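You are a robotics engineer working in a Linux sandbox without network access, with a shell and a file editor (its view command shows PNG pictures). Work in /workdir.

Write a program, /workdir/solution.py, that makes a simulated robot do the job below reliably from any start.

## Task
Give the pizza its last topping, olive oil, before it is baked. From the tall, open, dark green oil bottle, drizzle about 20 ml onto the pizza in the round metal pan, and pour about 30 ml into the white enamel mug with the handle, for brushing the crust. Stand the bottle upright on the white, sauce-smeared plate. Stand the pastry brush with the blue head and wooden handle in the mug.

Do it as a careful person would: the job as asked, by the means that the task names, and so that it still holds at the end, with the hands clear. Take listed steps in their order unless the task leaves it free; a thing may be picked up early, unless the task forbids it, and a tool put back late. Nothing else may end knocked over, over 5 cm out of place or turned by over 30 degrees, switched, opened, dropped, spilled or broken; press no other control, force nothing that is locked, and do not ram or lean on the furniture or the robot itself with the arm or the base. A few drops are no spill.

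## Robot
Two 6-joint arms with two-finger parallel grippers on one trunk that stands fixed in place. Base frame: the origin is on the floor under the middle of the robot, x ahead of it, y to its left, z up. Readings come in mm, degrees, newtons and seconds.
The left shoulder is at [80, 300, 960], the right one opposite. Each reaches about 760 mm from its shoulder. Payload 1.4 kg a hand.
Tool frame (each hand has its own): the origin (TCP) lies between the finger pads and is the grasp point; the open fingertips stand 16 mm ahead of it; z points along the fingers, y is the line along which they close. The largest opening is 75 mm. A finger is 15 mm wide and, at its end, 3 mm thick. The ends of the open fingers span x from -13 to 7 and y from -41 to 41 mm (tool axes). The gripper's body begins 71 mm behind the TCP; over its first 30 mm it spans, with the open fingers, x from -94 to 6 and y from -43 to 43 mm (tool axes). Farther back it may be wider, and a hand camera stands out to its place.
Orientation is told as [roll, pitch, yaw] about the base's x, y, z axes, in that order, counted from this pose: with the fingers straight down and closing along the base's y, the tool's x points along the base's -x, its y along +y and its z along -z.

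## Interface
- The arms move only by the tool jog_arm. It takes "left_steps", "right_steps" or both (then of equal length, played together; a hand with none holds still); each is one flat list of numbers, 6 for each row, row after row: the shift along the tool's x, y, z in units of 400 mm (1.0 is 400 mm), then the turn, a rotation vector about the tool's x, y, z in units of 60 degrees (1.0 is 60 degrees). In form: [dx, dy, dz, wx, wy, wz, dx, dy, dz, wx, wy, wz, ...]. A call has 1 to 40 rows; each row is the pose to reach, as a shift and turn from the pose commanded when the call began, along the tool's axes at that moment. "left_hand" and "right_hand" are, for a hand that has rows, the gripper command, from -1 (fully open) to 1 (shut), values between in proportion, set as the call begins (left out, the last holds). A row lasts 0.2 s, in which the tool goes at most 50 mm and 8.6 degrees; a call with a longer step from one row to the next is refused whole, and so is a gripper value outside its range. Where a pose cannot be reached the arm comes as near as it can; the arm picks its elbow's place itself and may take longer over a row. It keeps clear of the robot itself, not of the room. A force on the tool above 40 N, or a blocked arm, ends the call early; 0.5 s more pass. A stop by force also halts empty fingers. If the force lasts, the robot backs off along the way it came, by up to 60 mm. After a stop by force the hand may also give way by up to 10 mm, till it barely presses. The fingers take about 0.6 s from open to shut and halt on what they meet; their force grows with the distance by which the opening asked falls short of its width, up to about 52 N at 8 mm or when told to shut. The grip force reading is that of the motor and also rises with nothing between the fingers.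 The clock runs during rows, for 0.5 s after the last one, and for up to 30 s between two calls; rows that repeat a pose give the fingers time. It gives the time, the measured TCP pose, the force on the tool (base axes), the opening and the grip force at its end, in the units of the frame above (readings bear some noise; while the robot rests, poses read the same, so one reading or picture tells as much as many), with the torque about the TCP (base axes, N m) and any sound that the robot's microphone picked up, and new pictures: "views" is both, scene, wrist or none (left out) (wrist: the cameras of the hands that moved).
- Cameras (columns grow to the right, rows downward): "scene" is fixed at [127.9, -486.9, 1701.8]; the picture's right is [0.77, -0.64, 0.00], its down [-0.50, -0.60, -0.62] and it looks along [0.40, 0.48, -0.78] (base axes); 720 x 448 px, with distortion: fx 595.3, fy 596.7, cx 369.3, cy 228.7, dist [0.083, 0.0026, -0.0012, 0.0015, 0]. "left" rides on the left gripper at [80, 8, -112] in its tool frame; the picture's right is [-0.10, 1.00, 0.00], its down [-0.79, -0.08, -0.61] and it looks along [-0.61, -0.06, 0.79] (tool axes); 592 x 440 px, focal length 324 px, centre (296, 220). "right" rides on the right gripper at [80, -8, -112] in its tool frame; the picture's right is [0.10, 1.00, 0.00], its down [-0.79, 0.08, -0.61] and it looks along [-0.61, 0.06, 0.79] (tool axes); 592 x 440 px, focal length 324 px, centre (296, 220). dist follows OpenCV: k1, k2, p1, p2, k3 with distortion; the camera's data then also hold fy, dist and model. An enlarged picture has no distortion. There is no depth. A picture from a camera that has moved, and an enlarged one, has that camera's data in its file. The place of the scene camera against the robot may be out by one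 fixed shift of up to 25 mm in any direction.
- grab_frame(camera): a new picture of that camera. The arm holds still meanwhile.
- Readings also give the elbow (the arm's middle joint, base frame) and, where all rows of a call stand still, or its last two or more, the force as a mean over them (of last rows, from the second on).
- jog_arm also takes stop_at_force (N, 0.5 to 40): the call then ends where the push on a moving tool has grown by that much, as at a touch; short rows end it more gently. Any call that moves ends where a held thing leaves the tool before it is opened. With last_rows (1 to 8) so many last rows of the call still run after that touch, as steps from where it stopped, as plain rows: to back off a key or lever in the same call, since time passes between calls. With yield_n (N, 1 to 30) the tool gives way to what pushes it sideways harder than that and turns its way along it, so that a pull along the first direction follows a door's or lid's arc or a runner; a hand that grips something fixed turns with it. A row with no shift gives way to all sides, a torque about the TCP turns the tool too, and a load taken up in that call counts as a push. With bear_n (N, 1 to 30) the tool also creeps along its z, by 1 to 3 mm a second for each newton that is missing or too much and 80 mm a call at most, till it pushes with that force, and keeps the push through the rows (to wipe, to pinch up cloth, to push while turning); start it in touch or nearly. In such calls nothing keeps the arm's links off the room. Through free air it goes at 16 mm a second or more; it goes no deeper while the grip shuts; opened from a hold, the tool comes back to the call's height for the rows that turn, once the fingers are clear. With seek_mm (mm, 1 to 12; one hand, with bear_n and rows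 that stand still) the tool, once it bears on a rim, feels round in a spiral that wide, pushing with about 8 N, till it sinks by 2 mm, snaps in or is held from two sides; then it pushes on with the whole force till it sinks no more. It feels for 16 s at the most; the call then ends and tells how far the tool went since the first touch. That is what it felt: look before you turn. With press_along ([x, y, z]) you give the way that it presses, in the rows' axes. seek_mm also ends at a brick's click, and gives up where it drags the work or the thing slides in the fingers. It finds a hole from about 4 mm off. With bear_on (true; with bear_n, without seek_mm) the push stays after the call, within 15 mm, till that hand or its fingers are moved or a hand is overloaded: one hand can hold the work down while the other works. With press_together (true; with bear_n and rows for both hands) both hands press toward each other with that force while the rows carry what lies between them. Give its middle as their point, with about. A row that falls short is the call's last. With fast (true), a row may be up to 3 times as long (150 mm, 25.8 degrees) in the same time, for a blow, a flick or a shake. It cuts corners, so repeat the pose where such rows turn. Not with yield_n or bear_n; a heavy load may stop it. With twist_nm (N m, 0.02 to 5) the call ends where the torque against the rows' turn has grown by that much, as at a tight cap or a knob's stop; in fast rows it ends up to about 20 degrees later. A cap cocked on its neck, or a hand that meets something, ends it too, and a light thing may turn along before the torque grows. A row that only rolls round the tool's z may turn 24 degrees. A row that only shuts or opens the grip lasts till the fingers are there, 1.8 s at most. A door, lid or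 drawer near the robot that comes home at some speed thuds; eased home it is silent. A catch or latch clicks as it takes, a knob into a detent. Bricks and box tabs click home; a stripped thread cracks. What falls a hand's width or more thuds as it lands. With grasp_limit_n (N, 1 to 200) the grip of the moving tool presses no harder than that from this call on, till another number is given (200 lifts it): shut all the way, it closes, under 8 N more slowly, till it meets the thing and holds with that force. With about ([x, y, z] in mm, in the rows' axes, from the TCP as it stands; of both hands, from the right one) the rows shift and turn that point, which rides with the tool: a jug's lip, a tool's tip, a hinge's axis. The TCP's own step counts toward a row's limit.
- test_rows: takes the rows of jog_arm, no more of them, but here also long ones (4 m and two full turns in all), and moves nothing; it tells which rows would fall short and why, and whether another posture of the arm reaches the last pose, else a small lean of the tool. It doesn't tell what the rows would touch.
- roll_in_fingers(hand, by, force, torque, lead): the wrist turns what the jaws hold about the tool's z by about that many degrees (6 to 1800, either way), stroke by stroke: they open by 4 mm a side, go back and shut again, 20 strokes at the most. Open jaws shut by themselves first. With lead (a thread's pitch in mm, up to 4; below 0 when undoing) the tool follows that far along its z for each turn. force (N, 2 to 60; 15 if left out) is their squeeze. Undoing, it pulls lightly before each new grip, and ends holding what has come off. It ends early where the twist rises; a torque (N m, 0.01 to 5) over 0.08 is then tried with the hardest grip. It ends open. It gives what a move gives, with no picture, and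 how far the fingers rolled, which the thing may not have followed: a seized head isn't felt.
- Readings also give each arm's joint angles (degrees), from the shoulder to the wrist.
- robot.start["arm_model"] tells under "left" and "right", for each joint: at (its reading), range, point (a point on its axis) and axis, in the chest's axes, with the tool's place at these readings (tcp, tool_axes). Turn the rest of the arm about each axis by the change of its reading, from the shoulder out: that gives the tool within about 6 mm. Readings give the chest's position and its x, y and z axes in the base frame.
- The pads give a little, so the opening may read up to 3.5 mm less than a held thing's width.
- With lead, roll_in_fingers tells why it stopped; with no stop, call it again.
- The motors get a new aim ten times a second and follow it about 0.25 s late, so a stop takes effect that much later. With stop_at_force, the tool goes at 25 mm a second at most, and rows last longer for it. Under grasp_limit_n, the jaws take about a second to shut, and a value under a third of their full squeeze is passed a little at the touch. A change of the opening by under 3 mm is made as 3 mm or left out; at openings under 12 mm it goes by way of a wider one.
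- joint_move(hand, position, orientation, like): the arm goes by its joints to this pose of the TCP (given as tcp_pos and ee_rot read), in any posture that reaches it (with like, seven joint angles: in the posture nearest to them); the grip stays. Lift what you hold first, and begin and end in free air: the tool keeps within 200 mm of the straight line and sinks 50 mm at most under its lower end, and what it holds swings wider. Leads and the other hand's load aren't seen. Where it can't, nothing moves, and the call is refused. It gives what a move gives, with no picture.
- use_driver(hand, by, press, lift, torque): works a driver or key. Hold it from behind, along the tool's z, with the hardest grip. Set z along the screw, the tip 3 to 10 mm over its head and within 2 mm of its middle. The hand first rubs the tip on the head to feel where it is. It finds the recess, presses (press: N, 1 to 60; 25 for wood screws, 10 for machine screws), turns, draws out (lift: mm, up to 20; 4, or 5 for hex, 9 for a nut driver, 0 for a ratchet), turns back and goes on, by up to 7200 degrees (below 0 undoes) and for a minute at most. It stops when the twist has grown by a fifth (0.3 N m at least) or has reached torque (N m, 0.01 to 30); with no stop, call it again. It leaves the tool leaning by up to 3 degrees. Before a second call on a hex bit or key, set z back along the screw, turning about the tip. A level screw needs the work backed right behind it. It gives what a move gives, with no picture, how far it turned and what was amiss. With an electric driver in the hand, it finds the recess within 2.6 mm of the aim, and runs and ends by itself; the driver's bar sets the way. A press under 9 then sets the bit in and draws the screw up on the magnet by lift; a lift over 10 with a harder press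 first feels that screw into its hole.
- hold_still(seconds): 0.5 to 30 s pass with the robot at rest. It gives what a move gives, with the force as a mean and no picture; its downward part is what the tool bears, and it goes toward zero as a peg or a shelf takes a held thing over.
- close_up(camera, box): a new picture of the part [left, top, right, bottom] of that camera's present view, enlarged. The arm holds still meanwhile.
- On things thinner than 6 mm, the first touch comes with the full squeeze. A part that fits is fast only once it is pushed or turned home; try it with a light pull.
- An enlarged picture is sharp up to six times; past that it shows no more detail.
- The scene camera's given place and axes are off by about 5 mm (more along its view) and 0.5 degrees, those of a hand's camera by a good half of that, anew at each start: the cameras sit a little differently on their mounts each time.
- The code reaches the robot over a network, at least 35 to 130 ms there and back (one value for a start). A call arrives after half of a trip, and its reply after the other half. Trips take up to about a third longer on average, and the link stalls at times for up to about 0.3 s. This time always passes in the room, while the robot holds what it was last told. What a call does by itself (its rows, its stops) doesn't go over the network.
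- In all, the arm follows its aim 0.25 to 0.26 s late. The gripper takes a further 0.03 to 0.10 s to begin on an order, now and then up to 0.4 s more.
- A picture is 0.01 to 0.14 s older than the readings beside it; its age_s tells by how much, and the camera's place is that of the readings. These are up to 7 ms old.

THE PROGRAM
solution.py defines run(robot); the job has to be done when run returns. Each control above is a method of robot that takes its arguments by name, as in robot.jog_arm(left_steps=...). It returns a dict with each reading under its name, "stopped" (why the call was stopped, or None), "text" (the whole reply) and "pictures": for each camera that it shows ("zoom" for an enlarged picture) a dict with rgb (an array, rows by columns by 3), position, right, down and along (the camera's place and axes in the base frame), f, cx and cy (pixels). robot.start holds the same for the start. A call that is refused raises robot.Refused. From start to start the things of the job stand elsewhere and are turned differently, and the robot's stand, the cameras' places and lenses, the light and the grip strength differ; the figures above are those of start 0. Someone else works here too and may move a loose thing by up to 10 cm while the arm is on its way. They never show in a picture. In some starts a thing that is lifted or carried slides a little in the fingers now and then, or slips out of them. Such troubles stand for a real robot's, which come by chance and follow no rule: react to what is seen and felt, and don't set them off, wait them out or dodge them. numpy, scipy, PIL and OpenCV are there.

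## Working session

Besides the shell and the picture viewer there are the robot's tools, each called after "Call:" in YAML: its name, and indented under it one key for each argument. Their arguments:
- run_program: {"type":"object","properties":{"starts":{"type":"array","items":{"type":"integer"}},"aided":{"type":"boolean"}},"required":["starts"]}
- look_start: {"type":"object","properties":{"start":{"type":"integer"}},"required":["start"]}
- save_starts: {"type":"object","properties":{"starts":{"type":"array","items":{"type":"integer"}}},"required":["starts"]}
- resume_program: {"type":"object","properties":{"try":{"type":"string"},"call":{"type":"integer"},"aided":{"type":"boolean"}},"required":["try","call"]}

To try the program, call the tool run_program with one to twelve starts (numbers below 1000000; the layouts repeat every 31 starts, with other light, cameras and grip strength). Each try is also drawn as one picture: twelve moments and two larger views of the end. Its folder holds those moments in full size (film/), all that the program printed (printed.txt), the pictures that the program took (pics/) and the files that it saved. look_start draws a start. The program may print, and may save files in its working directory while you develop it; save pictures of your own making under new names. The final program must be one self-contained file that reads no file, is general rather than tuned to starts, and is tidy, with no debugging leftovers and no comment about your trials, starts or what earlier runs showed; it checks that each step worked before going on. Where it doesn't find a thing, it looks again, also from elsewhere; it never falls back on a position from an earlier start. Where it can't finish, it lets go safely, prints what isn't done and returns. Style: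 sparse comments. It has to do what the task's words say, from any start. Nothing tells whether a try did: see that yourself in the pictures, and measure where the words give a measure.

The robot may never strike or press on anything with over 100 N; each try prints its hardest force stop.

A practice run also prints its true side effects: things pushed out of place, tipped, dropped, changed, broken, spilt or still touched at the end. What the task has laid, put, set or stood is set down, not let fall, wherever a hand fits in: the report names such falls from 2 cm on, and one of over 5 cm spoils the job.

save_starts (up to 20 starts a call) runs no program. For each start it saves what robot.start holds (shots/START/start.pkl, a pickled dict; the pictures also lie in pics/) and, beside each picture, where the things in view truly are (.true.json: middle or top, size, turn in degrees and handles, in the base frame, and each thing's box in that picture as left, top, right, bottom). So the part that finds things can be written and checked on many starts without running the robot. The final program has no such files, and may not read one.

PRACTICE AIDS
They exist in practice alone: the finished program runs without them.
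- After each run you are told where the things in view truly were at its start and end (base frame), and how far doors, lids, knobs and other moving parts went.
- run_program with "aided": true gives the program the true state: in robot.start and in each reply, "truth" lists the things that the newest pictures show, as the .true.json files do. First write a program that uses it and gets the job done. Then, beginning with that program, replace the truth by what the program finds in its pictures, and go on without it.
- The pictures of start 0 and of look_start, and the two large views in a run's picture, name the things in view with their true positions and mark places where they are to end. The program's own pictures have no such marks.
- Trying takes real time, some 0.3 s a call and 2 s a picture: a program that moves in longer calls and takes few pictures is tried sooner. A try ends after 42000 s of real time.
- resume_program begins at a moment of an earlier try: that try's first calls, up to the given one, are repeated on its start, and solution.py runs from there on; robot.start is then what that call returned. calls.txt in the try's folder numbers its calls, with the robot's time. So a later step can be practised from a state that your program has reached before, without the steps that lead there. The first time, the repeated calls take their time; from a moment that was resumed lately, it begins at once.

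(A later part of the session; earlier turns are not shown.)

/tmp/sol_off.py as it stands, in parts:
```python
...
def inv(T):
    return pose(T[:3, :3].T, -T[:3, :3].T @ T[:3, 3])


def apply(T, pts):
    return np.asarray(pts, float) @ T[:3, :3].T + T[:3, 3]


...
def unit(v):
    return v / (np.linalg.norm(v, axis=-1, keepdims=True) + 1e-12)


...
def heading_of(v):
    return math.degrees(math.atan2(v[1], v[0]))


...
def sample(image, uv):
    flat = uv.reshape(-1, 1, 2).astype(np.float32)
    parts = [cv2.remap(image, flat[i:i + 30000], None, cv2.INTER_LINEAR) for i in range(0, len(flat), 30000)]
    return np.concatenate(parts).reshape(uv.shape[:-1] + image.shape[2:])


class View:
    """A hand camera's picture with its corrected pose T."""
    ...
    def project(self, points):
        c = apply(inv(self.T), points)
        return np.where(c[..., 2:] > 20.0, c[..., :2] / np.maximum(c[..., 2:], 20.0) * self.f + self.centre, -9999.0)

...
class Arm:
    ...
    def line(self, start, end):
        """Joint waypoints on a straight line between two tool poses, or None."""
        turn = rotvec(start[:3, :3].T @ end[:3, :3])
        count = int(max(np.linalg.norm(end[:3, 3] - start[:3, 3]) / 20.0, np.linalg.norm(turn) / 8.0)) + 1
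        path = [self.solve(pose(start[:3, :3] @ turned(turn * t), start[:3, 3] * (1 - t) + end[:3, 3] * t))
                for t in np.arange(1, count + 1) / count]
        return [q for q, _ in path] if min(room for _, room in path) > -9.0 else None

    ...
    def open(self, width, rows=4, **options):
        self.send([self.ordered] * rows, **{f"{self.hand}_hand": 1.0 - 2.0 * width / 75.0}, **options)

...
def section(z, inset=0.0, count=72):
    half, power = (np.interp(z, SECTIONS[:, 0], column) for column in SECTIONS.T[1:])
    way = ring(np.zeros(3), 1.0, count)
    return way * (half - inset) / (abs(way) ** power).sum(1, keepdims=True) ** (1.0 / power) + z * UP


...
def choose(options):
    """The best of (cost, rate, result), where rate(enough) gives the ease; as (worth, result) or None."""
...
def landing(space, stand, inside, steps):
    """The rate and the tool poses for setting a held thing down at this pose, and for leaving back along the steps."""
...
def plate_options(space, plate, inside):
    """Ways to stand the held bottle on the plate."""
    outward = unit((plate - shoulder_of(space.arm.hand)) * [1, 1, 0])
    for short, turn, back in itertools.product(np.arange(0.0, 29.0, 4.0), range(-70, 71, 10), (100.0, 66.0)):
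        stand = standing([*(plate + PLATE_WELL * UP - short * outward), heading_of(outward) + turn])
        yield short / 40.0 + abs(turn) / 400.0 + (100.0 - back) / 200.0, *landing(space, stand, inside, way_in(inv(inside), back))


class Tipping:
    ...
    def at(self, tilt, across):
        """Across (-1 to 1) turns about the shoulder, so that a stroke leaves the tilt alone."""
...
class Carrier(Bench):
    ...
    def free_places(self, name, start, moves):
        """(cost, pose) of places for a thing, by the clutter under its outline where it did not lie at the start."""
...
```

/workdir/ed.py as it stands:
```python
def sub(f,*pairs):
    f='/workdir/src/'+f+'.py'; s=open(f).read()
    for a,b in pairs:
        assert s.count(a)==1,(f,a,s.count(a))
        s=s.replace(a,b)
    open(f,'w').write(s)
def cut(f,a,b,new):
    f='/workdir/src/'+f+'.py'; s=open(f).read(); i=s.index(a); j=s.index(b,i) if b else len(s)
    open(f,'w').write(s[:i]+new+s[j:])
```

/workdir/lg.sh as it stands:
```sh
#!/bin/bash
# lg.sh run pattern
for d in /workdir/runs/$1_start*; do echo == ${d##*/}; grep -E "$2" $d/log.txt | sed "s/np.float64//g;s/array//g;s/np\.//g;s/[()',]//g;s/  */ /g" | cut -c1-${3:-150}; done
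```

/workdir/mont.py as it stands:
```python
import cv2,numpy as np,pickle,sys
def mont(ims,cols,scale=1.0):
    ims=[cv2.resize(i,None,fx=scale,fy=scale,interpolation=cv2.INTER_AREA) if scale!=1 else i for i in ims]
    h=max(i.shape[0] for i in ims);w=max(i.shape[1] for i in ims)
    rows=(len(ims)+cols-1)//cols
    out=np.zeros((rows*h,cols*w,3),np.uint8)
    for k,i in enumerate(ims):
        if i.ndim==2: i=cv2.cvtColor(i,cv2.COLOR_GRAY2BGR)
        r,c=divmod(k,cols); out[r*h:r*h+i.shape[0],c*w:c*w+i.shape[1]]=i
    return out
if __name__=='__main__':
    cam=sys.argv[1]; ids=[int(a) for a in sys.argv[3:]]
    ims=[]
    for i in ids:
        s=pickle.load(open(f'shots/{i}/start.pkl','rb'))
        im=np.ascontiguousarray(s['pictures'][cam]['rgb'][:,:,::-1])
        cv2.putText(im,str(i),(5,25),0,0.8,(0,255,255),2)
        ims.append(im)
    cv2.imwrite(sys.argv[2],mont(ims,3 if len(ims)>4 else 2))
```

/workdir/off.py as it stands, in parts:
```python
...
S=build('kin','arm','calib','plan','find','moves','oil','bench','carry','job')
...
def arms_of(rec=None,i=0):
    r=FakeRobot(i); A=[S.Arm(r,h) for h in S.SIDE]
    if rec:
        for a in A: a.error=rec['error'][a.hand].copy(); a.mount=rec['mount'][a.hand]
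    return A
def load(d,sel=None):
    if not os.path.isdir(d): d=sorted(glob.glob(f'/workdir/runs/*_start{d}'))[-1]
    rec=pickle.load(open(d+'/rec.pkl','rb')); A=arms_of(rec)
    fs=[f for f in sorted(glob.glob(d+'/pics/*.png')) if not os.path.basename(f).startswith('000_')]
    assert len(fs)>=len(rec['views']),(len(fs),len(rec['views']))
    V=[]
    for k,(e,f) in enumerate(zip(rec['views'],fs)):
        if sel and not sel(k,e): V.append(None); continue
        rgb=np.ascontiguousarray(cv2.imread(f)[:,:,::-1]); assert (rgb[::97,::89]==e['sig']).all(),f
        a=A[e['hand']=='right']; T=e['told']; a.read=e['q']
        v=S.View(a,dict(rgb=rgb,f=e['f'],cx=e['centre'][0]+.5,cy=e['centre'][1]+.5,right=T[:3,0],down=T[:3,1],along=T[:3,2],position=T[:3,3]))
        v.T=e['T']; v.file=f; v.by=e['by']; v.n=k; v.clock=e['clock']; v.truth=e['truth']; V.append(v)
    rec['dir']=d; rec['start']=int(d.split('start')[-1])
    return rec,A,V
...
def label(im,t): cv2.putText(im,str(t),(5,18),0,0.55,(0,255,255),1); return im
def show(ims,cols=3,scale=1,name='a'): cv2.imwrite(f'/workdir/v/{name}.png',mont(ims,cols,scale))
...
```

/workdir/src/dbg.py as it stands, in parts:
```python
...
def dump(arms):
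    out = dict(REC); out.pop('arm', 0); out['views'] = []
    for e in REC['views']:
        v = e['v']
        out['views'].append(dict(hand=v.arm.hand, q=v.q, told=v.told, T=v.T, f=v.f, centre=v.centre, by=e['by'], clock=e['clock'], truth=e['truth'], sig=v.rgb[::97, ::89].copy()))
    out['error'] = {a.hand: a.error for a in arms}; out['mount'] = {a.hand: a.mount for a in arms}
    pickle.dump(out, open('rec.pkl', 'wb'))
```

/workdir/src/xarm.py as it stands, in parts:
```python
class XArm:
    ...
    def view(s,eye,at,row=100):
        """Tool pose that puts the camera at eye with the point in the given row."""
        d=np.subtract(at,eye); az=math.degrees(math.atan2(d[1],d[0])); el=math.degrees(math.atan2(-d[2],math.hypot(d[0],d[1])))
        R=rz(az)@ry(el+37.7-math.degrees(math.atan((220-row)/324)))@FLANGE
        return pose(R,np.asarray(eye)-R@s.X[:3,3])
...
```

```bash
cd /workdir; cat t35.py t38.py t22.py | head -120; ls runs; nproc
```

```text
from off import *
ims=[]
for d in sys.argv[1:]:
    d,*sel=d.split(':'); rec,A,V=load('runs/'+d)
    G=[(n,k) for t,n,k in rec['notes'] if t=='gauge']
    for i in [int(x) for x in sel]:
        n,k=G[i]; v=V[n-1]; C=k['C']@k['labels']; im=bgr(v)
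        P,_=S.bottle_edges(S.apply(S.inv(C),v.T[:3,3])); dots(im,v.project(S.apply(C,P)),r=1.1)
        l=S.oil_level(v,C,np.arange(60,215,.2))
        if l: dots(im,v.project(S.apply(C,S.section(l,3,24))),(255,255,0),r=1.2)
        ims.append(label(im,'%s %d %s'%(d,i,l and round(l,1))))
show(ims,3,1)
import numpy as np,re,glob
from scipy.optimize import least_squares
D=[]
for st in (1,19):
    for l in open(f'runs/013_start{st}/log.txt'):
        m=re.match(r'PASS (\w+) True spin (\S+) V (\S+) onset (\S+) over (\S+) T (\S+) late (\S+) -> (\S+)',l)
        if m and float(m[5])>0: D.append((2*(st==19)+(m[1]=='mug'),float(m[5]),float(m[6]),float(m[8])))
def sim(over,T,p,d,ramp=.6,back=.8):
    C,n,V0,tau=p; t=np.arange(0,T+3,.02); u=np.interp(t,[0,.8,.8+ramp,.8+ramp+T,.8+ramp+T+back],[over-10,over-2.5,over,over,over-10]); u=np.convolve(np.r_[[u[0]]*14,u],np.ones(15)/15,'valid')
    g=0;x=-9
    for a in u:
        x+=(a-x)*min(1,.02/max(tau,.02)); g+=.02*C*max(0,x-d-max(0,g-V0)/37)**n
    return max(0,g-V0)
for name,fix in (('free',{}),('V0=0',{2:0}),('n1.5',{1:1.5,3:0}),('n2.5',{1:2.5,3:0}),('n2.5 V0=0',{1:2.5,2:0})):
    def P(x): 
        p=list(abs(x[:4]))
        for k,v in fix.items(): p[k]=v
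        return p
    f=lambda x:np.r_[[(sim(o,T,P(x),x[4]+x[5+g])-a)/(0.7+.05*a) for g,o,T,a in D],x[5:]/.3]
    r=least_squares(f,[5,1.5,3,.1,1.5,0,0,0,0],diff_step=1e-2); p=P(r.x); d=r.x[4]
    print(name,np.round(p,2),r.x[4:].round(2),'rms %.2f'%np.sqrt(np.mean(r.fun**2)),[round(sim(o,T,p,d+r.x[5+g])-a,1) for g,o,T,a in D])
    if name in('free','n2.5'):
        for T,ramp in ((2,.6),(1,.6),(.4,.6),(.4,.2),(0,.2)):
            o=np.arange(2,9,.1); A=np.array([sim(x,T,p,d,ramp) for x in o]); s=np.gradient(A,o)
            print('  T',T,ramp,[(a,round(np.interp(a,A+o*1e-6,o),1),round(np.interp(a,A+o*1e-6,s),1)) for a in (4,9,18)])
from off import *
def world(i):
    th=truth(i); g=lambda n:np.array([*th[n]['centre'][:2],740.])
    return dict(pan=g('pizza pan'),plate=g('side plate'),mug=np.r_[mugc(th['enamel mug']),740],B=S.standing([*g('olive oil bottle'),th['olive oil bottle']['yaw']]),K=S.standing([*g('pastry brush')+[0,0,6],th['pastry brush']['yaw']]))
def posts(w): return [[*w['pan'][:2],185,786],[*w['plate'][:2],101,760],[*w['mug'][:2],46,820],[*w['mug'][:2],78,810]]
if __name__=='__main__':
  A=arms_of()
  for i in range(31):
    w=world(i); a=A[i!=26]; t=time.time(); o=[]
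    low=S.Space(a,740+38,posts(w))
    for pitch in (10,16,22):
        grip=S.side_grip(pitch); r=S.choose(S.grasp_options(low,w['B'],grip))
        with S.holding(a,S.inv(grip),S.BOTTLE_BALLS[1:],8.5,110):
            l=S.choose(S.landing_options(low,w['plate']+9*S.UP,S.inv(grip),0,28))
        o.append(f"{pitch}: g{r[0] if r else -9:5.2f} l{l[0] if l else -9:5.2f} s{np.linalg.norm((l[1][0][-1][:3,3]-w['plate'])[:2]) if l else 0:2.0f}")
    grip=S.side_grip(16)
    with S.holding(a,S.inv(grip),S.BOTTLE_BALLS,8.5,110):
        out=S.unit((w['pan']-[60,-300*S.SIDE[a.hand],0])*[1,1,0])
        p=S.choose(S.tipping_options(low,[(d/150+(z-125)/100,w['pan']-d*out+z*S.UP) for d in (0,25,50) for z in (125,145)],S.inv(grip),0,84,[45*S.rz(k)[:,0] for k in (0,90,180,270)]))
        m=S.choose(S.tipping_options(low,[((z-125)/100,w['mug']+z*S.UP) for z in (125,145,165)],S.inv(grip),0,86,[]))
    f=lambda p,c:f"{p[0]:.2f} {np.linalg.norm((p[1].spot-c)[:2]):.0f} z{p[1].spot[2]-740:.0f} h{p[1].heading} s{p[1].spin:.0f}" if p else None
    print(i,' | '.join(o),'| pan',f(p,w['pan']),'| mug',f(m,w['mug']),'t%.0f'%(time.time()-t))
003_start0
004_start0
004_start1
004_start19
004_start3
005_start0
006_start0
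007_start0
008_start0
008_start1
008_start19
009_start24
009_start26
009_start9
010_start0
010_start1
010_start19
011_start0
011_start1
011_start19
012_start0
012_start1
012_start19
012_start20
013_start0
013_start1
013_start19
013_start20
014_start0
014_start19
014_start20
014_start24
014_start26
014_start5
2
```

```bash
cd /workdir; (SL=9 timeout 500 python t27.py 0 0 1 2 3 5 24 26 2>&1 | cut -c1-250) ; ./lg.sh 014 "put_back|RAISED|recognise|measure" 170 | sed -n '/start24/,/start5/p' | head -60
```

```text
0 FAIL no free place for the bottle r135p23 p25,160,0 p50,160,0 gap 32 sim 122 cpu 10
1 FAIL no free place for the bottle r135p23 p90,160,0 p90,160,0 gap 33 sim 122 cpu 6
2 FAIL no free place for the bottle r135p12 p0,160,0 p50,160,0 gap 36 sim 119 cpu 5
3 FAIL no free place for the bottle r135p23 p25,160,0 p50,160,0 gap 46 sim 118 cpu 5
5 FAIL no free place for the bottle r135p23 p25,160,0 p50,160,0 gap 53 sim 115 cpu 5
24 FAIL no free place for the bottle l135p23 p45,160,0 p25,160,0 gap 29 sim 116 cpu 10
26 FAIL no free place for the bottle l135p23 p45,160,8 p50,160,15 gap 43 sim 149 cpu 18
== 014_start24
recognise pan [629.3 114.8 741.4 0. ] n18 c40 cpu1.9
recognise plate [ 542.9 -231.8 741.4 0. ] n18 c40 cpu1.4
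recognise mug [318.9 174.9 742.6 0. ] n18 c40 cpu1.4
recognise bottle [ 299.1 -173.3 742.3 101.3] n18 c40 cpu11.1
recognise brush [489.2 424.9 747.8 78.2] n18 c40 cpu2.3
recognise bottle [ 297.5 -171.2 740.3 102.8] n20 c45 cpu0.6
recognise bottle [ 297.1 -171.7 740.3 102.8] n22 c48 cpu0.7
recognise bottle [ 297.4 -171.2 740.1 103.3] n24 c51 cpu0.6
measure RAISED cannot see the oils level
put_back RAISED no free place for the bottle
recover RAISED no free place for the bottle
put_back RAISED no free place for the bottle
recover RAISED no free place for the bottle
put_back RAISED no free place for the bottle
recover RAISED no free place for the bottle
put_back RAISED no free place for the bottle
recover RAISED no free place for the bottle
put_back RAISED no free place for the bottle
recover RAISED no free place for the bottle
put_back RAISED no free place for the bottle
recover RAISED no free place for the bottle
put_back RAISED no free place for the bottle
recover RAISED no free place for the bottle
put_back RAISED no free place for the bottle
recover RAISED no free place for the bottle
put_back RAISED no free place for the bottle
recover RAISED no free place for the bottle
== 014_start26
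recognise pan [444.5 459.8 739.4 0. ] n18 c40 cpu1.8
recognise plate [723.6 244.5 736.6 0. ] n18 c40 cpu1.7
recognise mug [372.1 131.1 739.6 0. ] n18 c40 cpu1.5
recognise bottle [503.6 62.4 739.2 116. ] n18 c40 cpu7.1
recognise brush [ 256. 583.5 744.4 -126. ] n18 c40 cpu2.4
recognise bottle [502. 59. 737.7 115. ] n20 c45 cpu0.6
recognise bottle [501.7 61.1 737.2 115.5] n22 c48 cpu0.5
recognise bottle [501. 61.6 736.9 118. ] n24 c54 cpu0.6
measure V 463.4 {pan: [] dtype=float64 mug: [] dtype=float64} bias 0.00 [ 1.7 -0. 136.4] 184.3 n36 c88 cpu8.6
recognise pan [444.7 462.4 739.7 0. ] n37 c91 cpu0.1
recognise pan [445.5 461.3 739.1 0. ] n38 c93 cpu0.1
measure V 458.4 {pan: [5.1] mug: [] dtype=float64} bias 0.13 [ 1.8 -0. 137. ] 250.1 n41 c106 cpu1.2
recognise pan [439.4 468.1 739.5 0. ] n42 c109 cpu0.1
recognise pan [440.9 463.2 739.6 0. ] n43 c111 cpu0.1
measure RAISED cannot see the oils level
recognise mug [370.3 133.9 739.1 0. ] n52 c143 cpu0.0
put_back RAISED no free place for the bottle
recover RAISED no free place for the bottle
recognise mug [370.1 134. 738.9 0. ] n53 c145 cpu0.0
put_back RAISED no free place for the bottle
recover RAISED no free place for the bottle
recognise mug [370.3 134. 739. 0. ] n54 c147 cpu0.1
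put_back RAISED no free place for the bottle
recover RAISED no free place for the bottle
recognise mug [372.5 132.9 739.2 0. ] n55 c149 cpu0.1
put_back RAISED no free place for the bottle
recover RAISED no free place for the bottle
recognise mug [369.9 134.1 738.8 0. ] n56 c151 cpu0.1
put_back RAISED no free place for the bottle
recover RAISED no free place for the bottle
recognise mug [372.2 133. 739.2 0. ] n57 c153 cpu0.1
```

```bash
cd /workdir; python - <<'E'
from ed import sub
sub('moves',("for height in (90.0, 40.0, 0.0)]","for height in (100.0, 58.0, 0.0)]"))
sub('carry',("""        best = choose((cost, *landing(space, stand, self.inside, self.steps))
                      for cost, stand in self.free_places(self.load, self.home, moves))
""","""        options = [(cost, *landing(space, stand, self.inside, self.steps))
                   for cost, stand in self.free_places(self.load, self.home, moves)]
        best = choose(options)
        if not best and self.load == "bottle":
            best = choose(plate_options(space, self.at["plate"][:3, 3], self.inside))
"""))
E
(SL=9 timeout 560 python t27.py 0 0 1 2 3 5 24 26 2>&1 | cut -c1-250)
```

```text
0 ok r135p20 p0,160,0 p50,160,0 back0 r135p20 p0,160,0 m0,160,15 back0 r135p20 m0,160,15 m0,160,15 l11p76 gap 28 sim 499 cpu 18
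1 ok r135p20 p70,160,0 p70,160,0 back0 r135p20 p70,160,0 m0,160,15 back0 r135p20 m0,160,15 m0,160,15 l12p69 shift brush:True [-30.   0.] 60 l12p70 gap 34 sim 539 cpu 20
2 FAIL no view of the mug r135p16 p25,160,0 p50,160,0 back0 r135p16 p25,160,0 m0,160,8 back0 r135p16 NOWATCH NOWATCH gap 28 sim 347 cpu 20
3 ok r135p23 p25,160,0 p50,160,0 back0 r135p23 p25,160,0 m0,160,15 back0 r135p23 m0,160,15 m0,160,15 l12p70 gap 36 sim 503 cpu 12
5 ok r135p23 p25,160,0 p50,160,0 back0 r135p23 p25,160,0 m0,160,15 back0 r135p23 m0,160,15 m0,160,15 l10p75 shift brush:True [-60. -30.] 30 l10p90 gap 29 sim 534 cpu 19
24 ok l135p20 p45,160,0 p25,160,0 back0 l135p20 p0,160,0 m0,140,30 back0 l135p20 m0,140,30 m0,140,30 l10p90 gap 29 sim 514 cpu 23
26 FAIL no free way for the right arm l135p23 p45,160,8 p50,160,15 back0 l135p23 p0,160,8 m0,160,15 back0 l135p23 m0,160,15 m0,160,15 gap 29 sim 542 cpu 69
```

```bash
cd /workdir; cat > t43.py <<'E'
# cache all gauge views
from off import *
out=[]
for d in sorted(glob.glob('runs/014_*')):
    rec=pickle.load(open(d+'/rec.pkl','rb')); A=arms_of(rec)
    fs=[f for f in sorted(glob.glob(d+'/pics/*.png')) if not os.path.basename(f).startswith('000_') and 'scene' not in os.path.basename(f)]
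    G=[(n,k) for t,n,k in rec['notes'] if t=='gauge']
    print(d,len(G),len(fs),len(rec['views']))
    for i,(n,k) in enumerate(G):
        e=rec['views'][n-1]; rgb=np.ascontiguousarray(cv2.imread(fs[n-1])[:,:,::-1]); assert (rgb[::97,::89]==e['sig']).all()
        out.append(dict(run=d[5:],i=i,e=e,rgb=rgb,C=k['C']@k['labels'],file=fs[n-1]))
pickle.dump(out,open('/tmp/gauges.pkl','wb'))
E
python t43.py; sed -i "s/startswith('000_')\]/startswith('000_') and 'scene' not in os.path.basename(f)]/" off.py; python t35.py 014_start24:0:1:2:3 014_start26:0:1:2:3:4
```

```text
runs/014_start0 6 51 51
runs/014_start19 8 61 61
runs/014_start20 7 62 62
runs/014_start24 8 40 40
runs/014_start26 17 60 60
runs/014_start5 7 108 108
```

View /workdir/v/a.png

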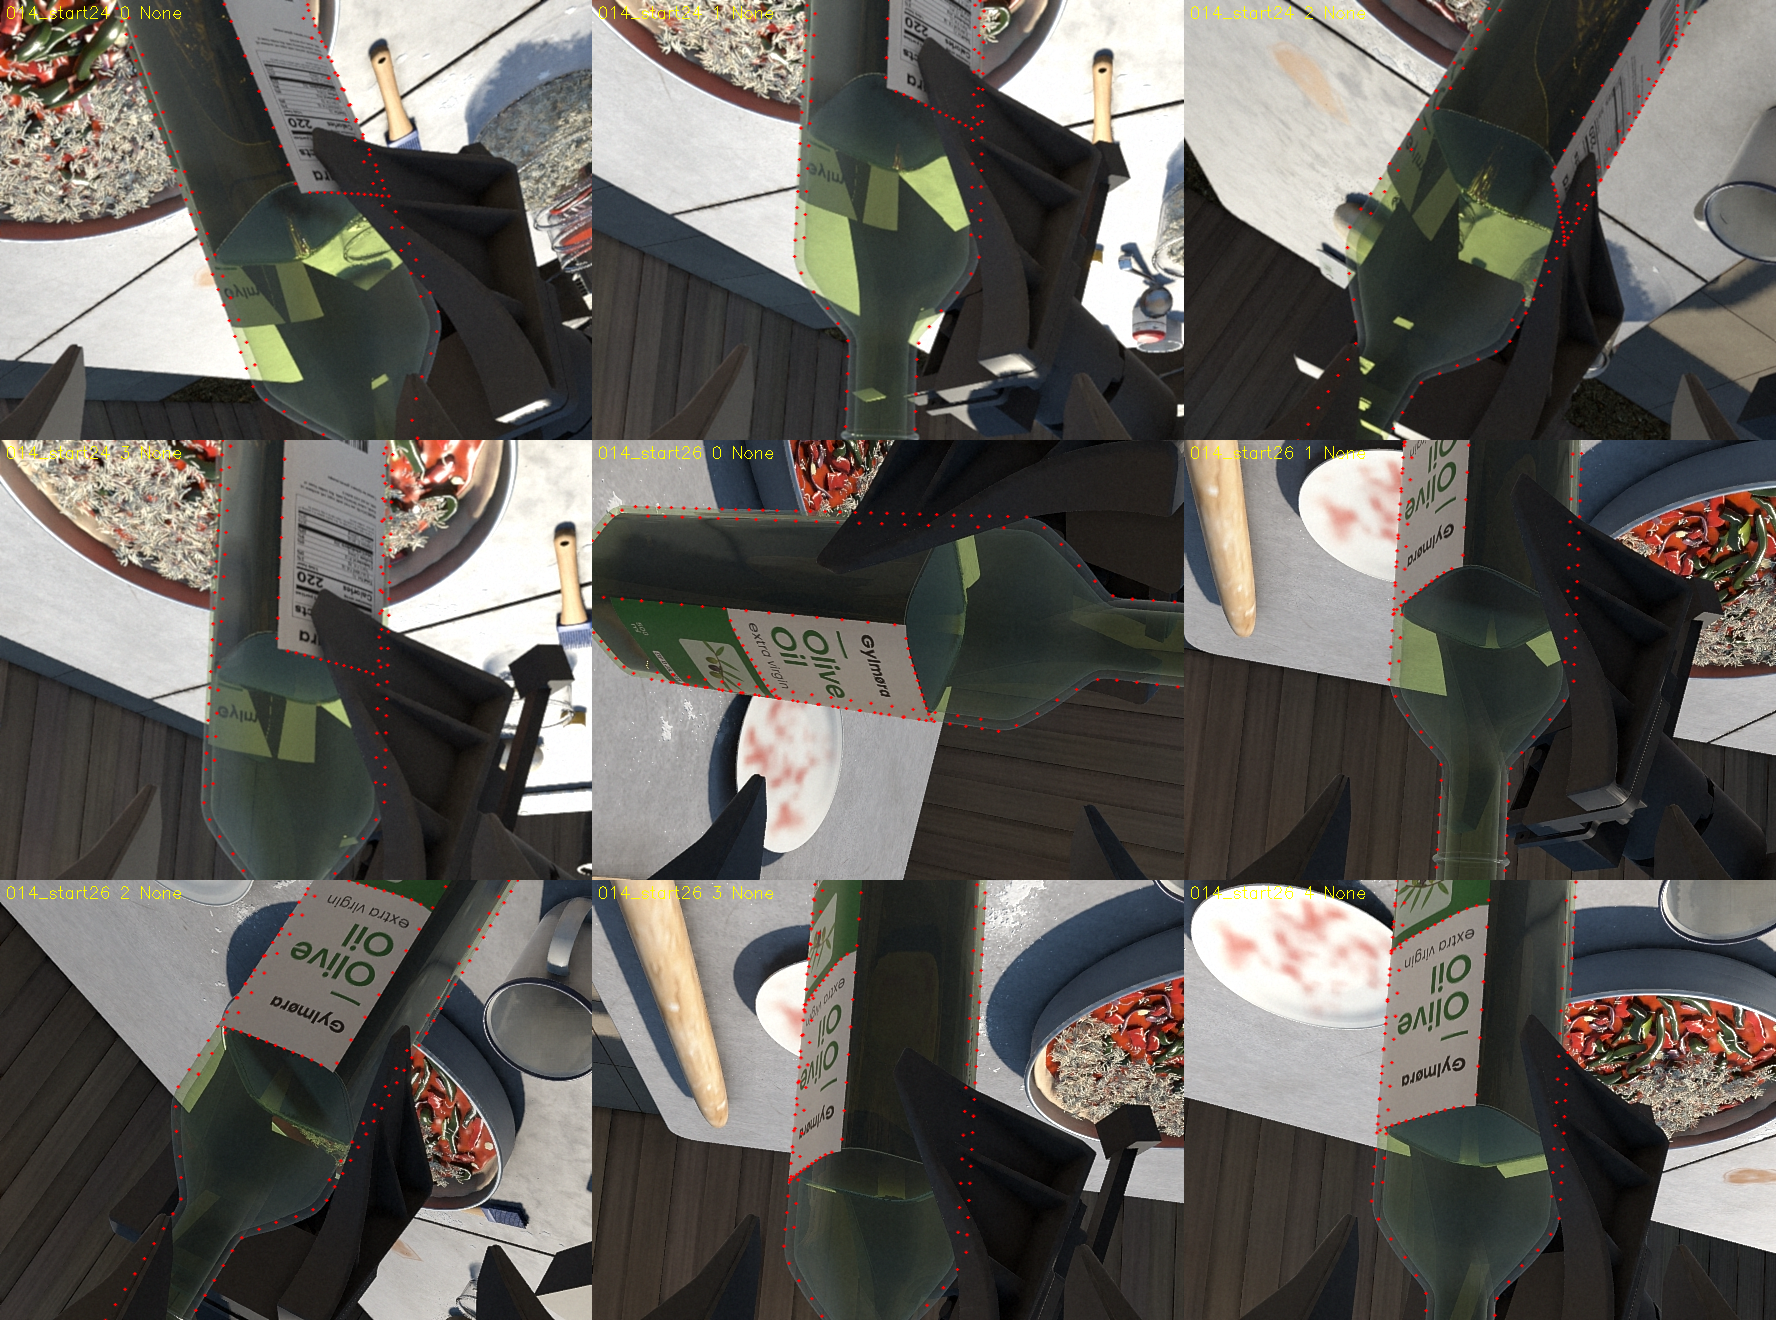

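```bash
cd /workdir; cat > t44.py <<'E'
from off import *
A=arms_of()
def gauges():
    for g in pickle.load(open('/tmp/gauges.pkl','rb')):
        e=g['e']; a=A[e['hand']=='right']; T=e['told']; a.read=e['q']
        v=S.View(a,dict(rgb=g['rgb'],f=e['f'],cx=e['centre'][0]+.5,cy=e['centre'][1]+.5,right=T[:3,0],down=T[:3,1],along=T[:3,2],position=T[:3,3])); v.T=e['T']
        yield g['run'][4:]+' %d'%g['i'],v,g['C']
def unwrap(v,B,levels,count=360):
    eye,up=S.apply(S.inv(B),v.T[:3,3]),B[2,:3]
    rings=np.array([S.section(z,3,count) for z in levels]); rings[...,2]-=rings[...,:2]@up[:2]/up[2]
    k=int(S.heading_of(eye)/360*count); rings=np.roll(rings,count//4-k,1)
    return S.sample(v.rgb.astype(np.float32),v.project(S.apply(B,rings)))
if __name__=='__main__':
  L={'0':(135,160),'19':(148,178),'20':(108,135),'24':(125,152),'26':(148,175),'5':(130,170)}
  ims=[]
  for n,v,C in gauges():
    s=n.split()[0][5:]; i=int(n.split()[1])
    if s not in('24','26') and i not in (0,3,5): continue
    if s=='26' and i>11: continue
    lo=L[s][0]; u=unwrap(v,C,np.arange(lo+30,lo,-.2)); u=np.clip(u/np.median(u)*80,0,255).astype(np.uint8)
    ims.append(label(np.ascontiguousarray(u[:,:,::-1]),n))
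  show(ims,4,1.2)
E
python t44.py
```

```text
(no output)
```

View /workdir/v/a.png

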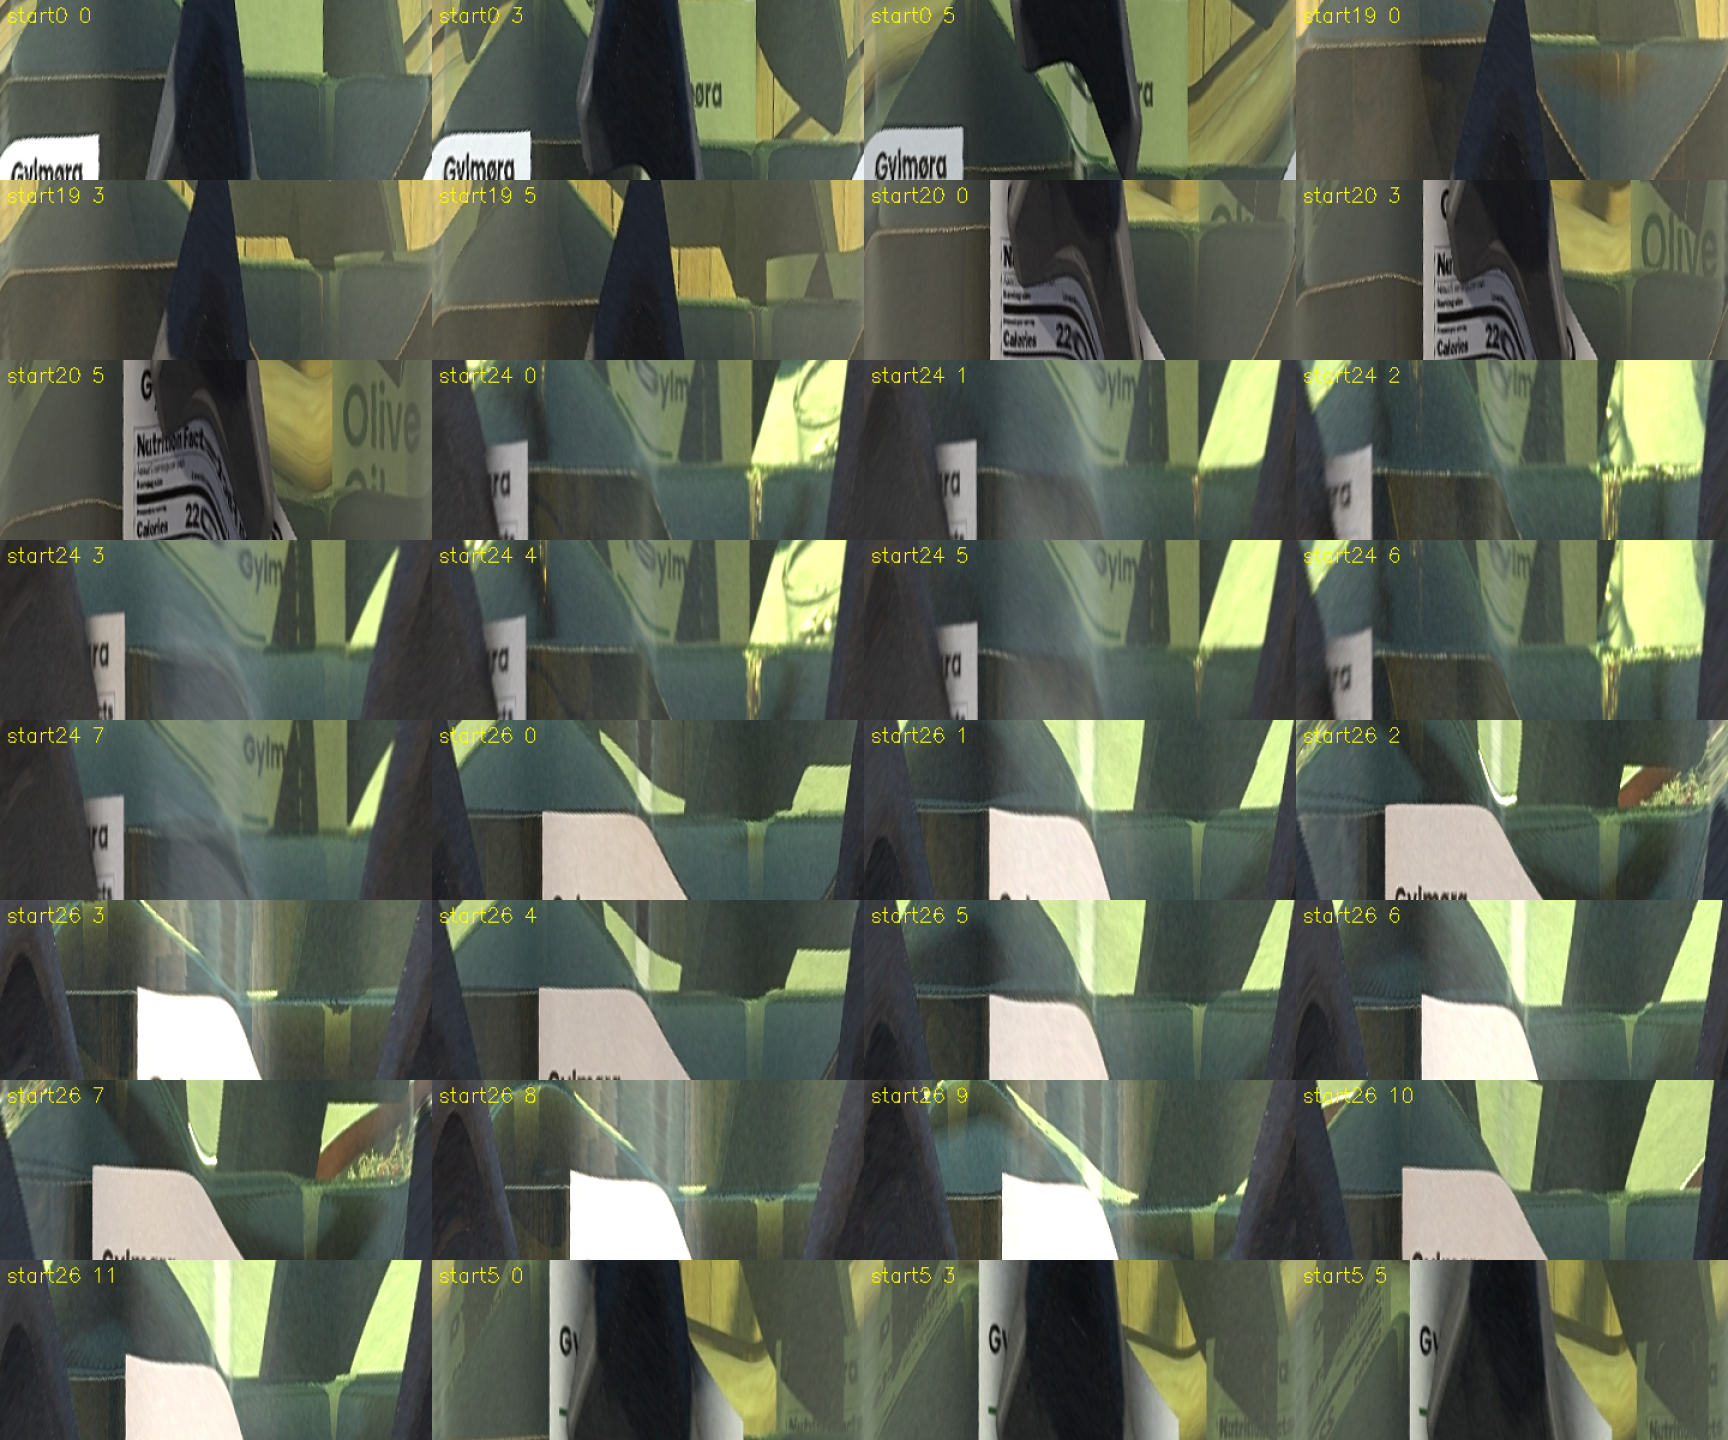

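```bash
cd /workdir; cat > t45.py <<'E'
from t44 import *
import matplotlib; matplotlib.use('Agg'); import matplotlib.pyplot as plt
def rings_of(view,B,levels):
    eye, up = S.apply(S.inv(B), view.T[:3, 3]), B[2, :3]
    rings = np.array([S.section(z, S.WALL, 180) for z in levels])
    rings[..., 2] -= rings[..., :2] @ up[:2] / up[2]
    normals = S.unit(np.cross(np.roll(rings, -1, 1) - np.roll(rings, 1, 1), S.UP))
    facing=(normals * S.unit((eye - rings) * [1, 1, 0])).sum(2)
    open_ = facing > 0.3
    glass = rings + S.unit(eye - rings) * 1.4 * S.WALL
    for side, half, _, (_, top) in S.LABELS:
        open_ &= (side * glass[..., 1] < 0.0) | (abs(glass[..., 0]) > half + 1.5) | (glass[..., 2] > top + 3.0)
    return rings,open_,facing<-.5
if __name__=='__main__':
  fig,ax=plt.subplots(6,3,figsize=(18,13)); k=0
  for n,v,C in gauges():
    s=n.split()[0][5:]; i=int(n.split()[1])
    if (s,i) not in [('0',0),('0',5),('19',0),('19',5),('20',0),('20',5),('5',0),('5',3),('24',0),('24',1),('24',2),('24',3),('26',0),('26',1),('26',2),('26',3),('26',9),('26',10)]: continue
    L=np.arange(90,190,.2); R,o,far=rings_of(v,C,L)
    pixel=v.f/np.linalg.norm(S.apply(C,140*S.UP)-v.T[:3,3]); lg=cv2.GaussianBlur(v.log,(0,0),max(.6,.2*pixel))
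    b,on,a=(S.sample(lg,v.project(S.apply(C,R+r*S.UP))) for r in(-1.,0,1.))
    x=ax.flat[k]; k+=1; x.set_title(n)
    ridge=(on-np.maximum(a,b)); rr=(on-(a+b)/2)
    m=lambda f,o:(f*o).sum(1)/(o.sum(1)+10)
    x.plot(L,m(np.clip(ridge.mean(2)/.08,0,1),o),'k'); x.plot(L,m(np.clip(((a-b)@[-1,.5,.5])/.08,-1,1),o),'b',lw=.7)
    x.plot(L,m(np.clip(((on-np.maximum(a,b)*0-(a+b)/2)@[-.5,1,-.5])/.06,-1,1),far),'g',lw=.7); x.set_ylim(-.3,1)
  plt.tight_layout(); plt.savefig('v/a.png',dpi=90)
E
python t45.py
```

```text
Traceback (most recent call last):
  File "/workdir/t45.py", line 2, in <module>
    import matplotlib; matplotlib.use('Agg'); import matplotlib.pyplot as plt
    ^^^^^^^^^^^^^^^^^
ModuleNotFoundError: No module named 'matplotlib'
```

View /workdir/v/a.png

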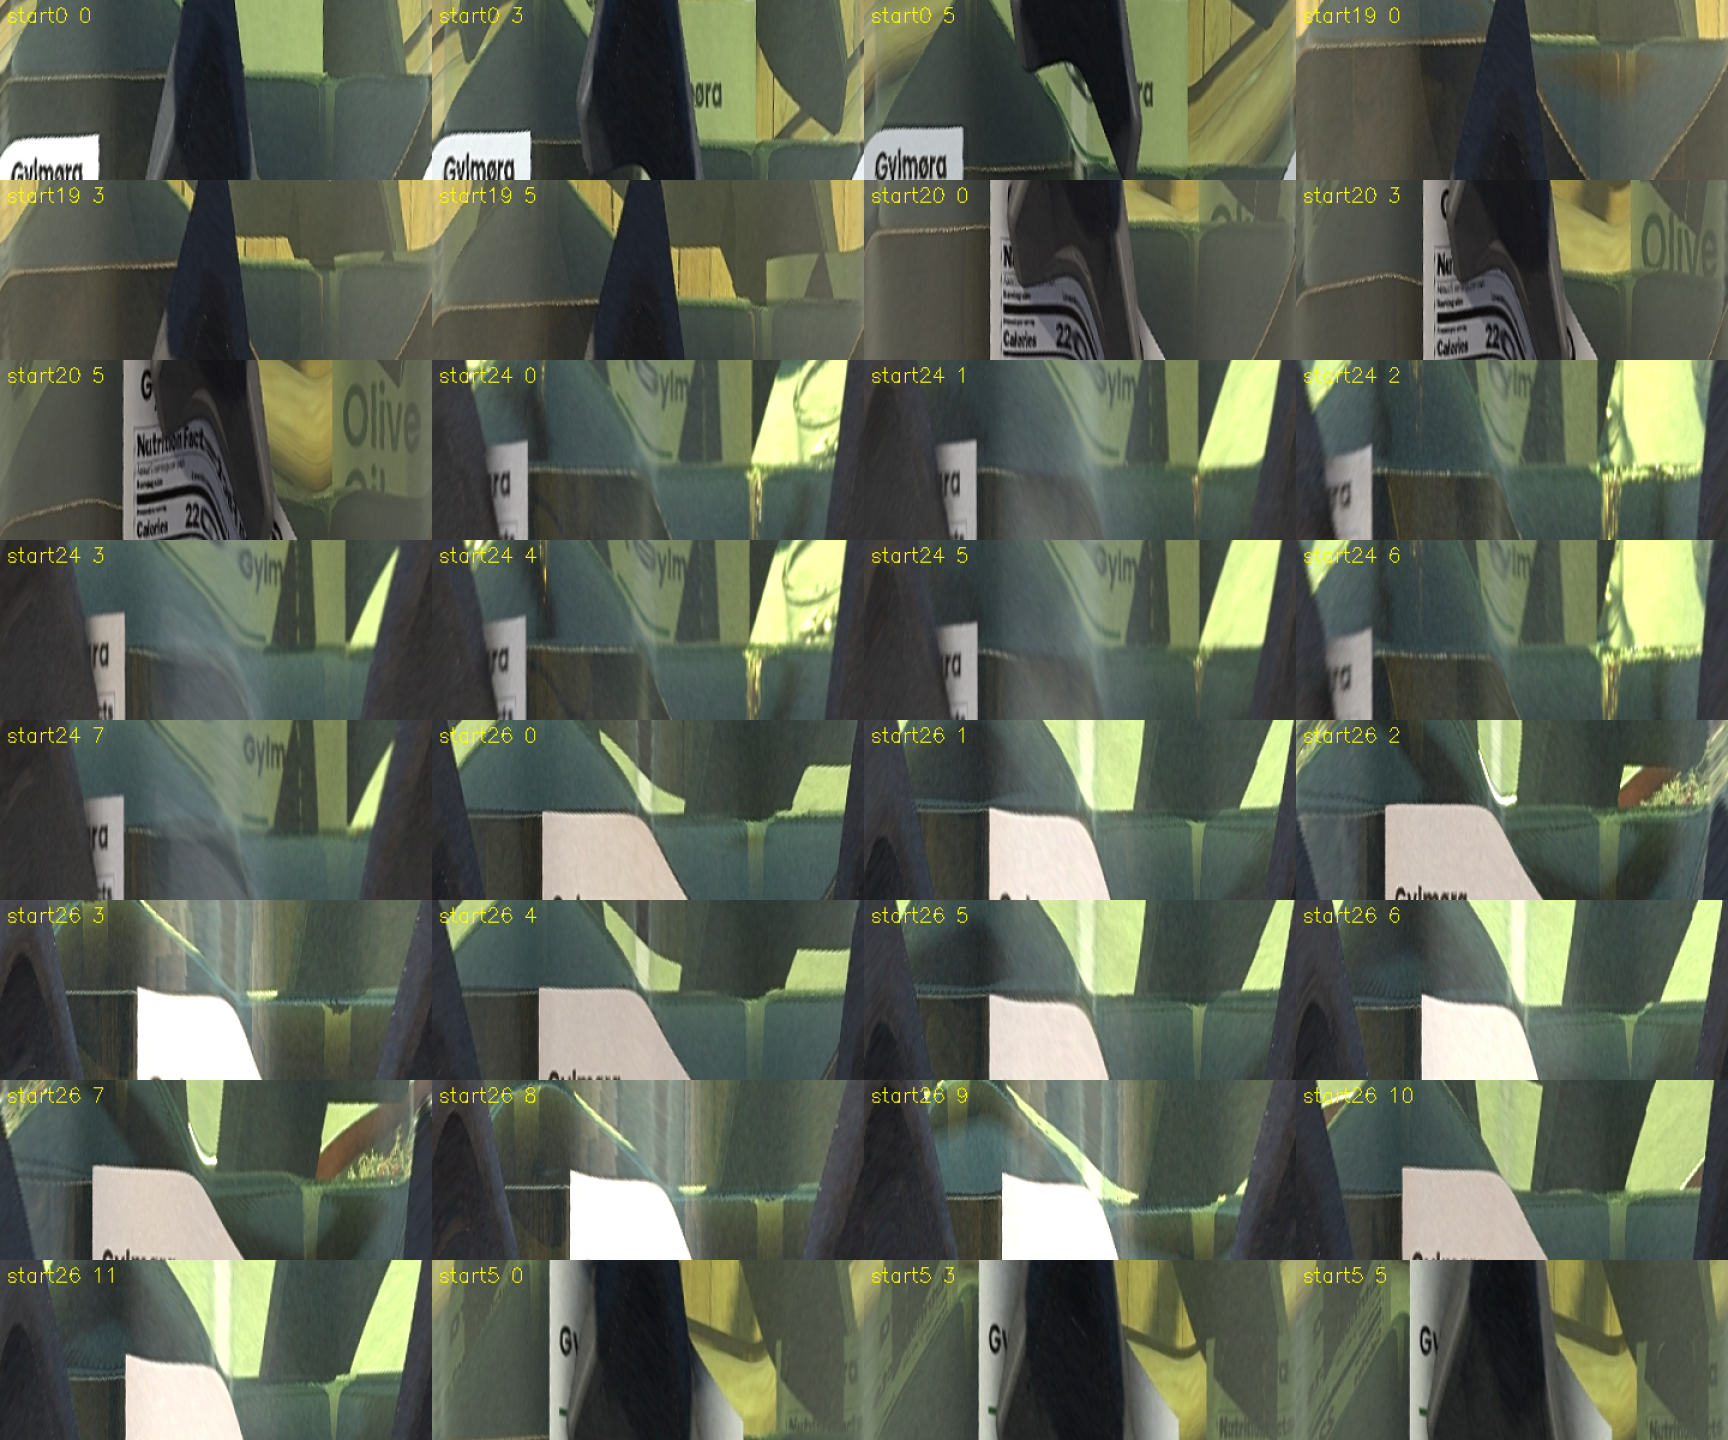

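```bash
cd /workdir; cat >> off.py <<'E'
def plot(x,ys,title='',lo=-.3,hi=1,size=(480,170),cols=((0,0,0),(255,0,0),(0,160,0),(0,0,255),(200,0,200))):
    im=np.full((size[1],size[0],3),255,np.uint8); X=lambda x_:(np.asarray(x_)-x[0])/(x[-1]-x[0])*size[0]; Y=lambda y:(hi-np.asarray(y))/(hi-lo)*size[1]
    cv2.line(im,(0,int(Y(0))),(size[0],int(Y(0))),(200,200,200))
    for y,c in list(zip(ys,cols))[::-1]: cv2.polylines(im,[(np.c_[X(x),Y(y)]*8).astype(np.int32)],False,c,1,cv2.LINE_AA,3)
    cv2.rectangle(im,(0,0),(size[0]-1,size[1]-1),(90,90,90)); cv2.putText(im,title,(5,14),0,.45,(0,0,160),1); return im
E
python - <<'E'
s=open('/workdir/t45.py').read()
s=s.replace("import matplotlib; matplotlib.use('Agg'); import matplotlib.pyplot as plt\n","").replace("fig,ax=plt.subplots(6,3,figsize=(18,13)); k=0","ims=[]").replace("    x=ax.flat[k]; k+=1; x.set_title(n)\n","")
i=s.index("    x.plot(L,m(np.clip(ridge")
s=s[:i]+"""    ims.append(plot(L,[m(np.clip(ridge.mean(2)/.08,0,1),o),m(np.clip(((a-b)@[-1,.5,.5])/.08,-1,1),o),m(np.clip((rr@[-.5,1,-.5])/.06,-1,1),far)],n))
  show(ims,3)
"""
open('/workdir/t45.py','w').write(s)
E
python t45.py
```

```text
(no output)
```

View /workdir/v/a.png

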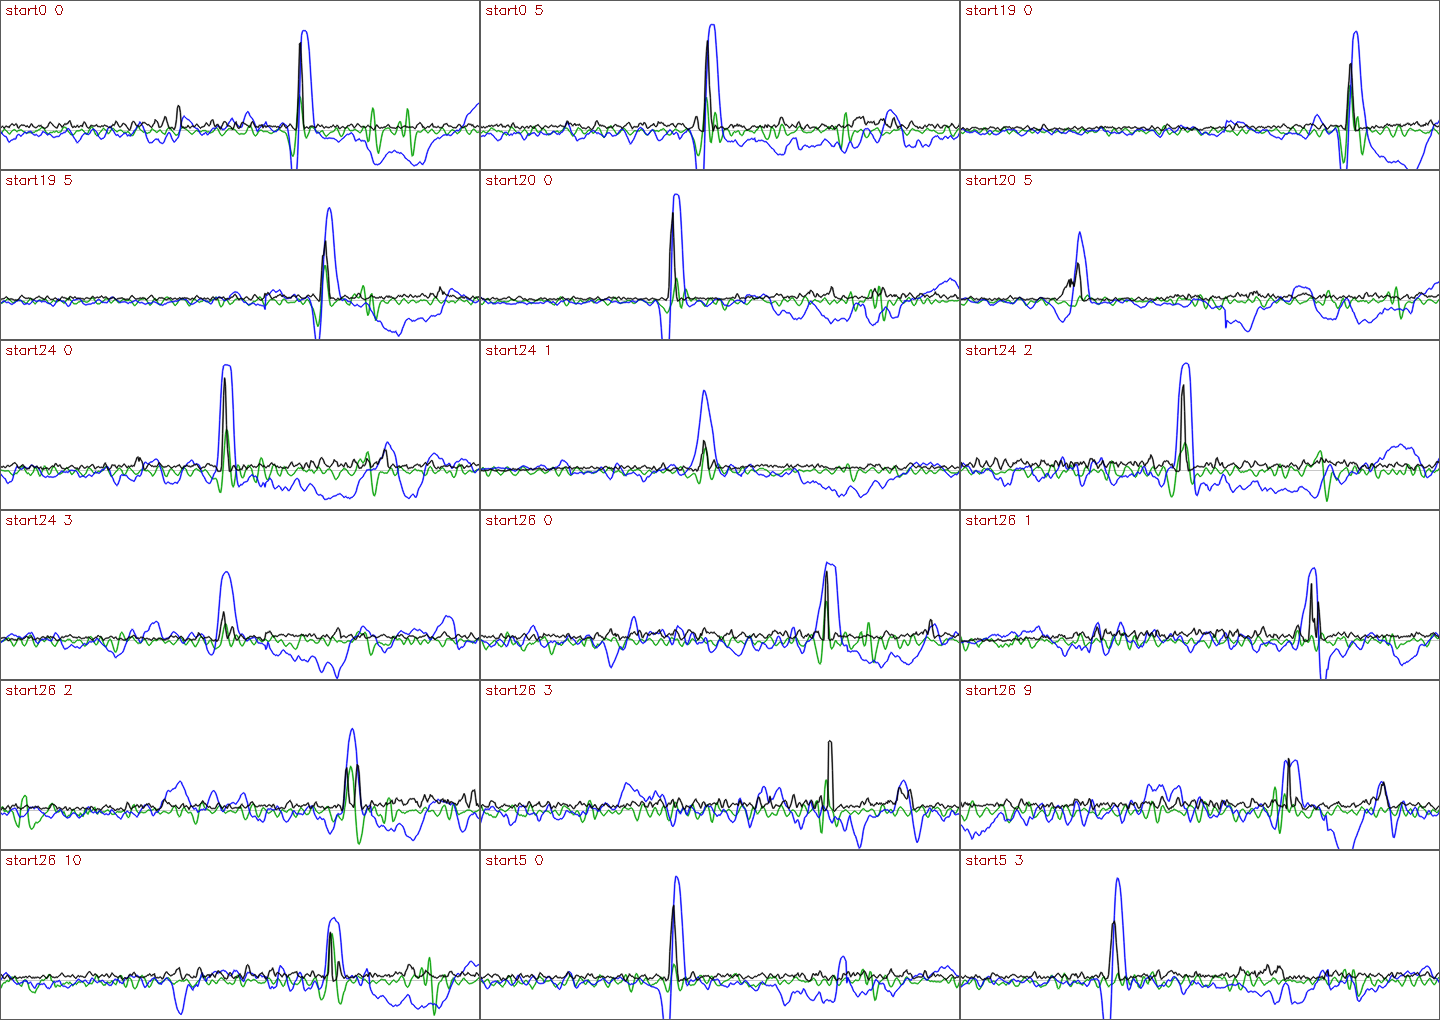

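```bash
cd /workdir; cat > t46.py <<'E'
from t45 import *
ims=[]
want={('20',0):130,('20',2):126,('20',3):122,('20',4):118,('20',5):114,('20',6):111,('26',0):162,('26',1):162,('26',2):162,('26',9):159,('26',10):159,('26',11):159}
for n,v,C in gauges():
    s=n.split()[0][5:]; i=int(n.split()[1])
    if (s,i) not in want: continue
    l=want[s,i]; u=unwrap(v,C,np.arange(l+8,l-8,-.08),720); u=np.clip(u/np.median(u)*90,0,255).astype(np.uint8)
    u=np.ascontiguousarray(u[:,:,::-1]); u[100,::8]=(0,0,255)
    ims.append(label(u,n))
show(ims,2,1)
E
python t46.py
```

```text
(no output)
```

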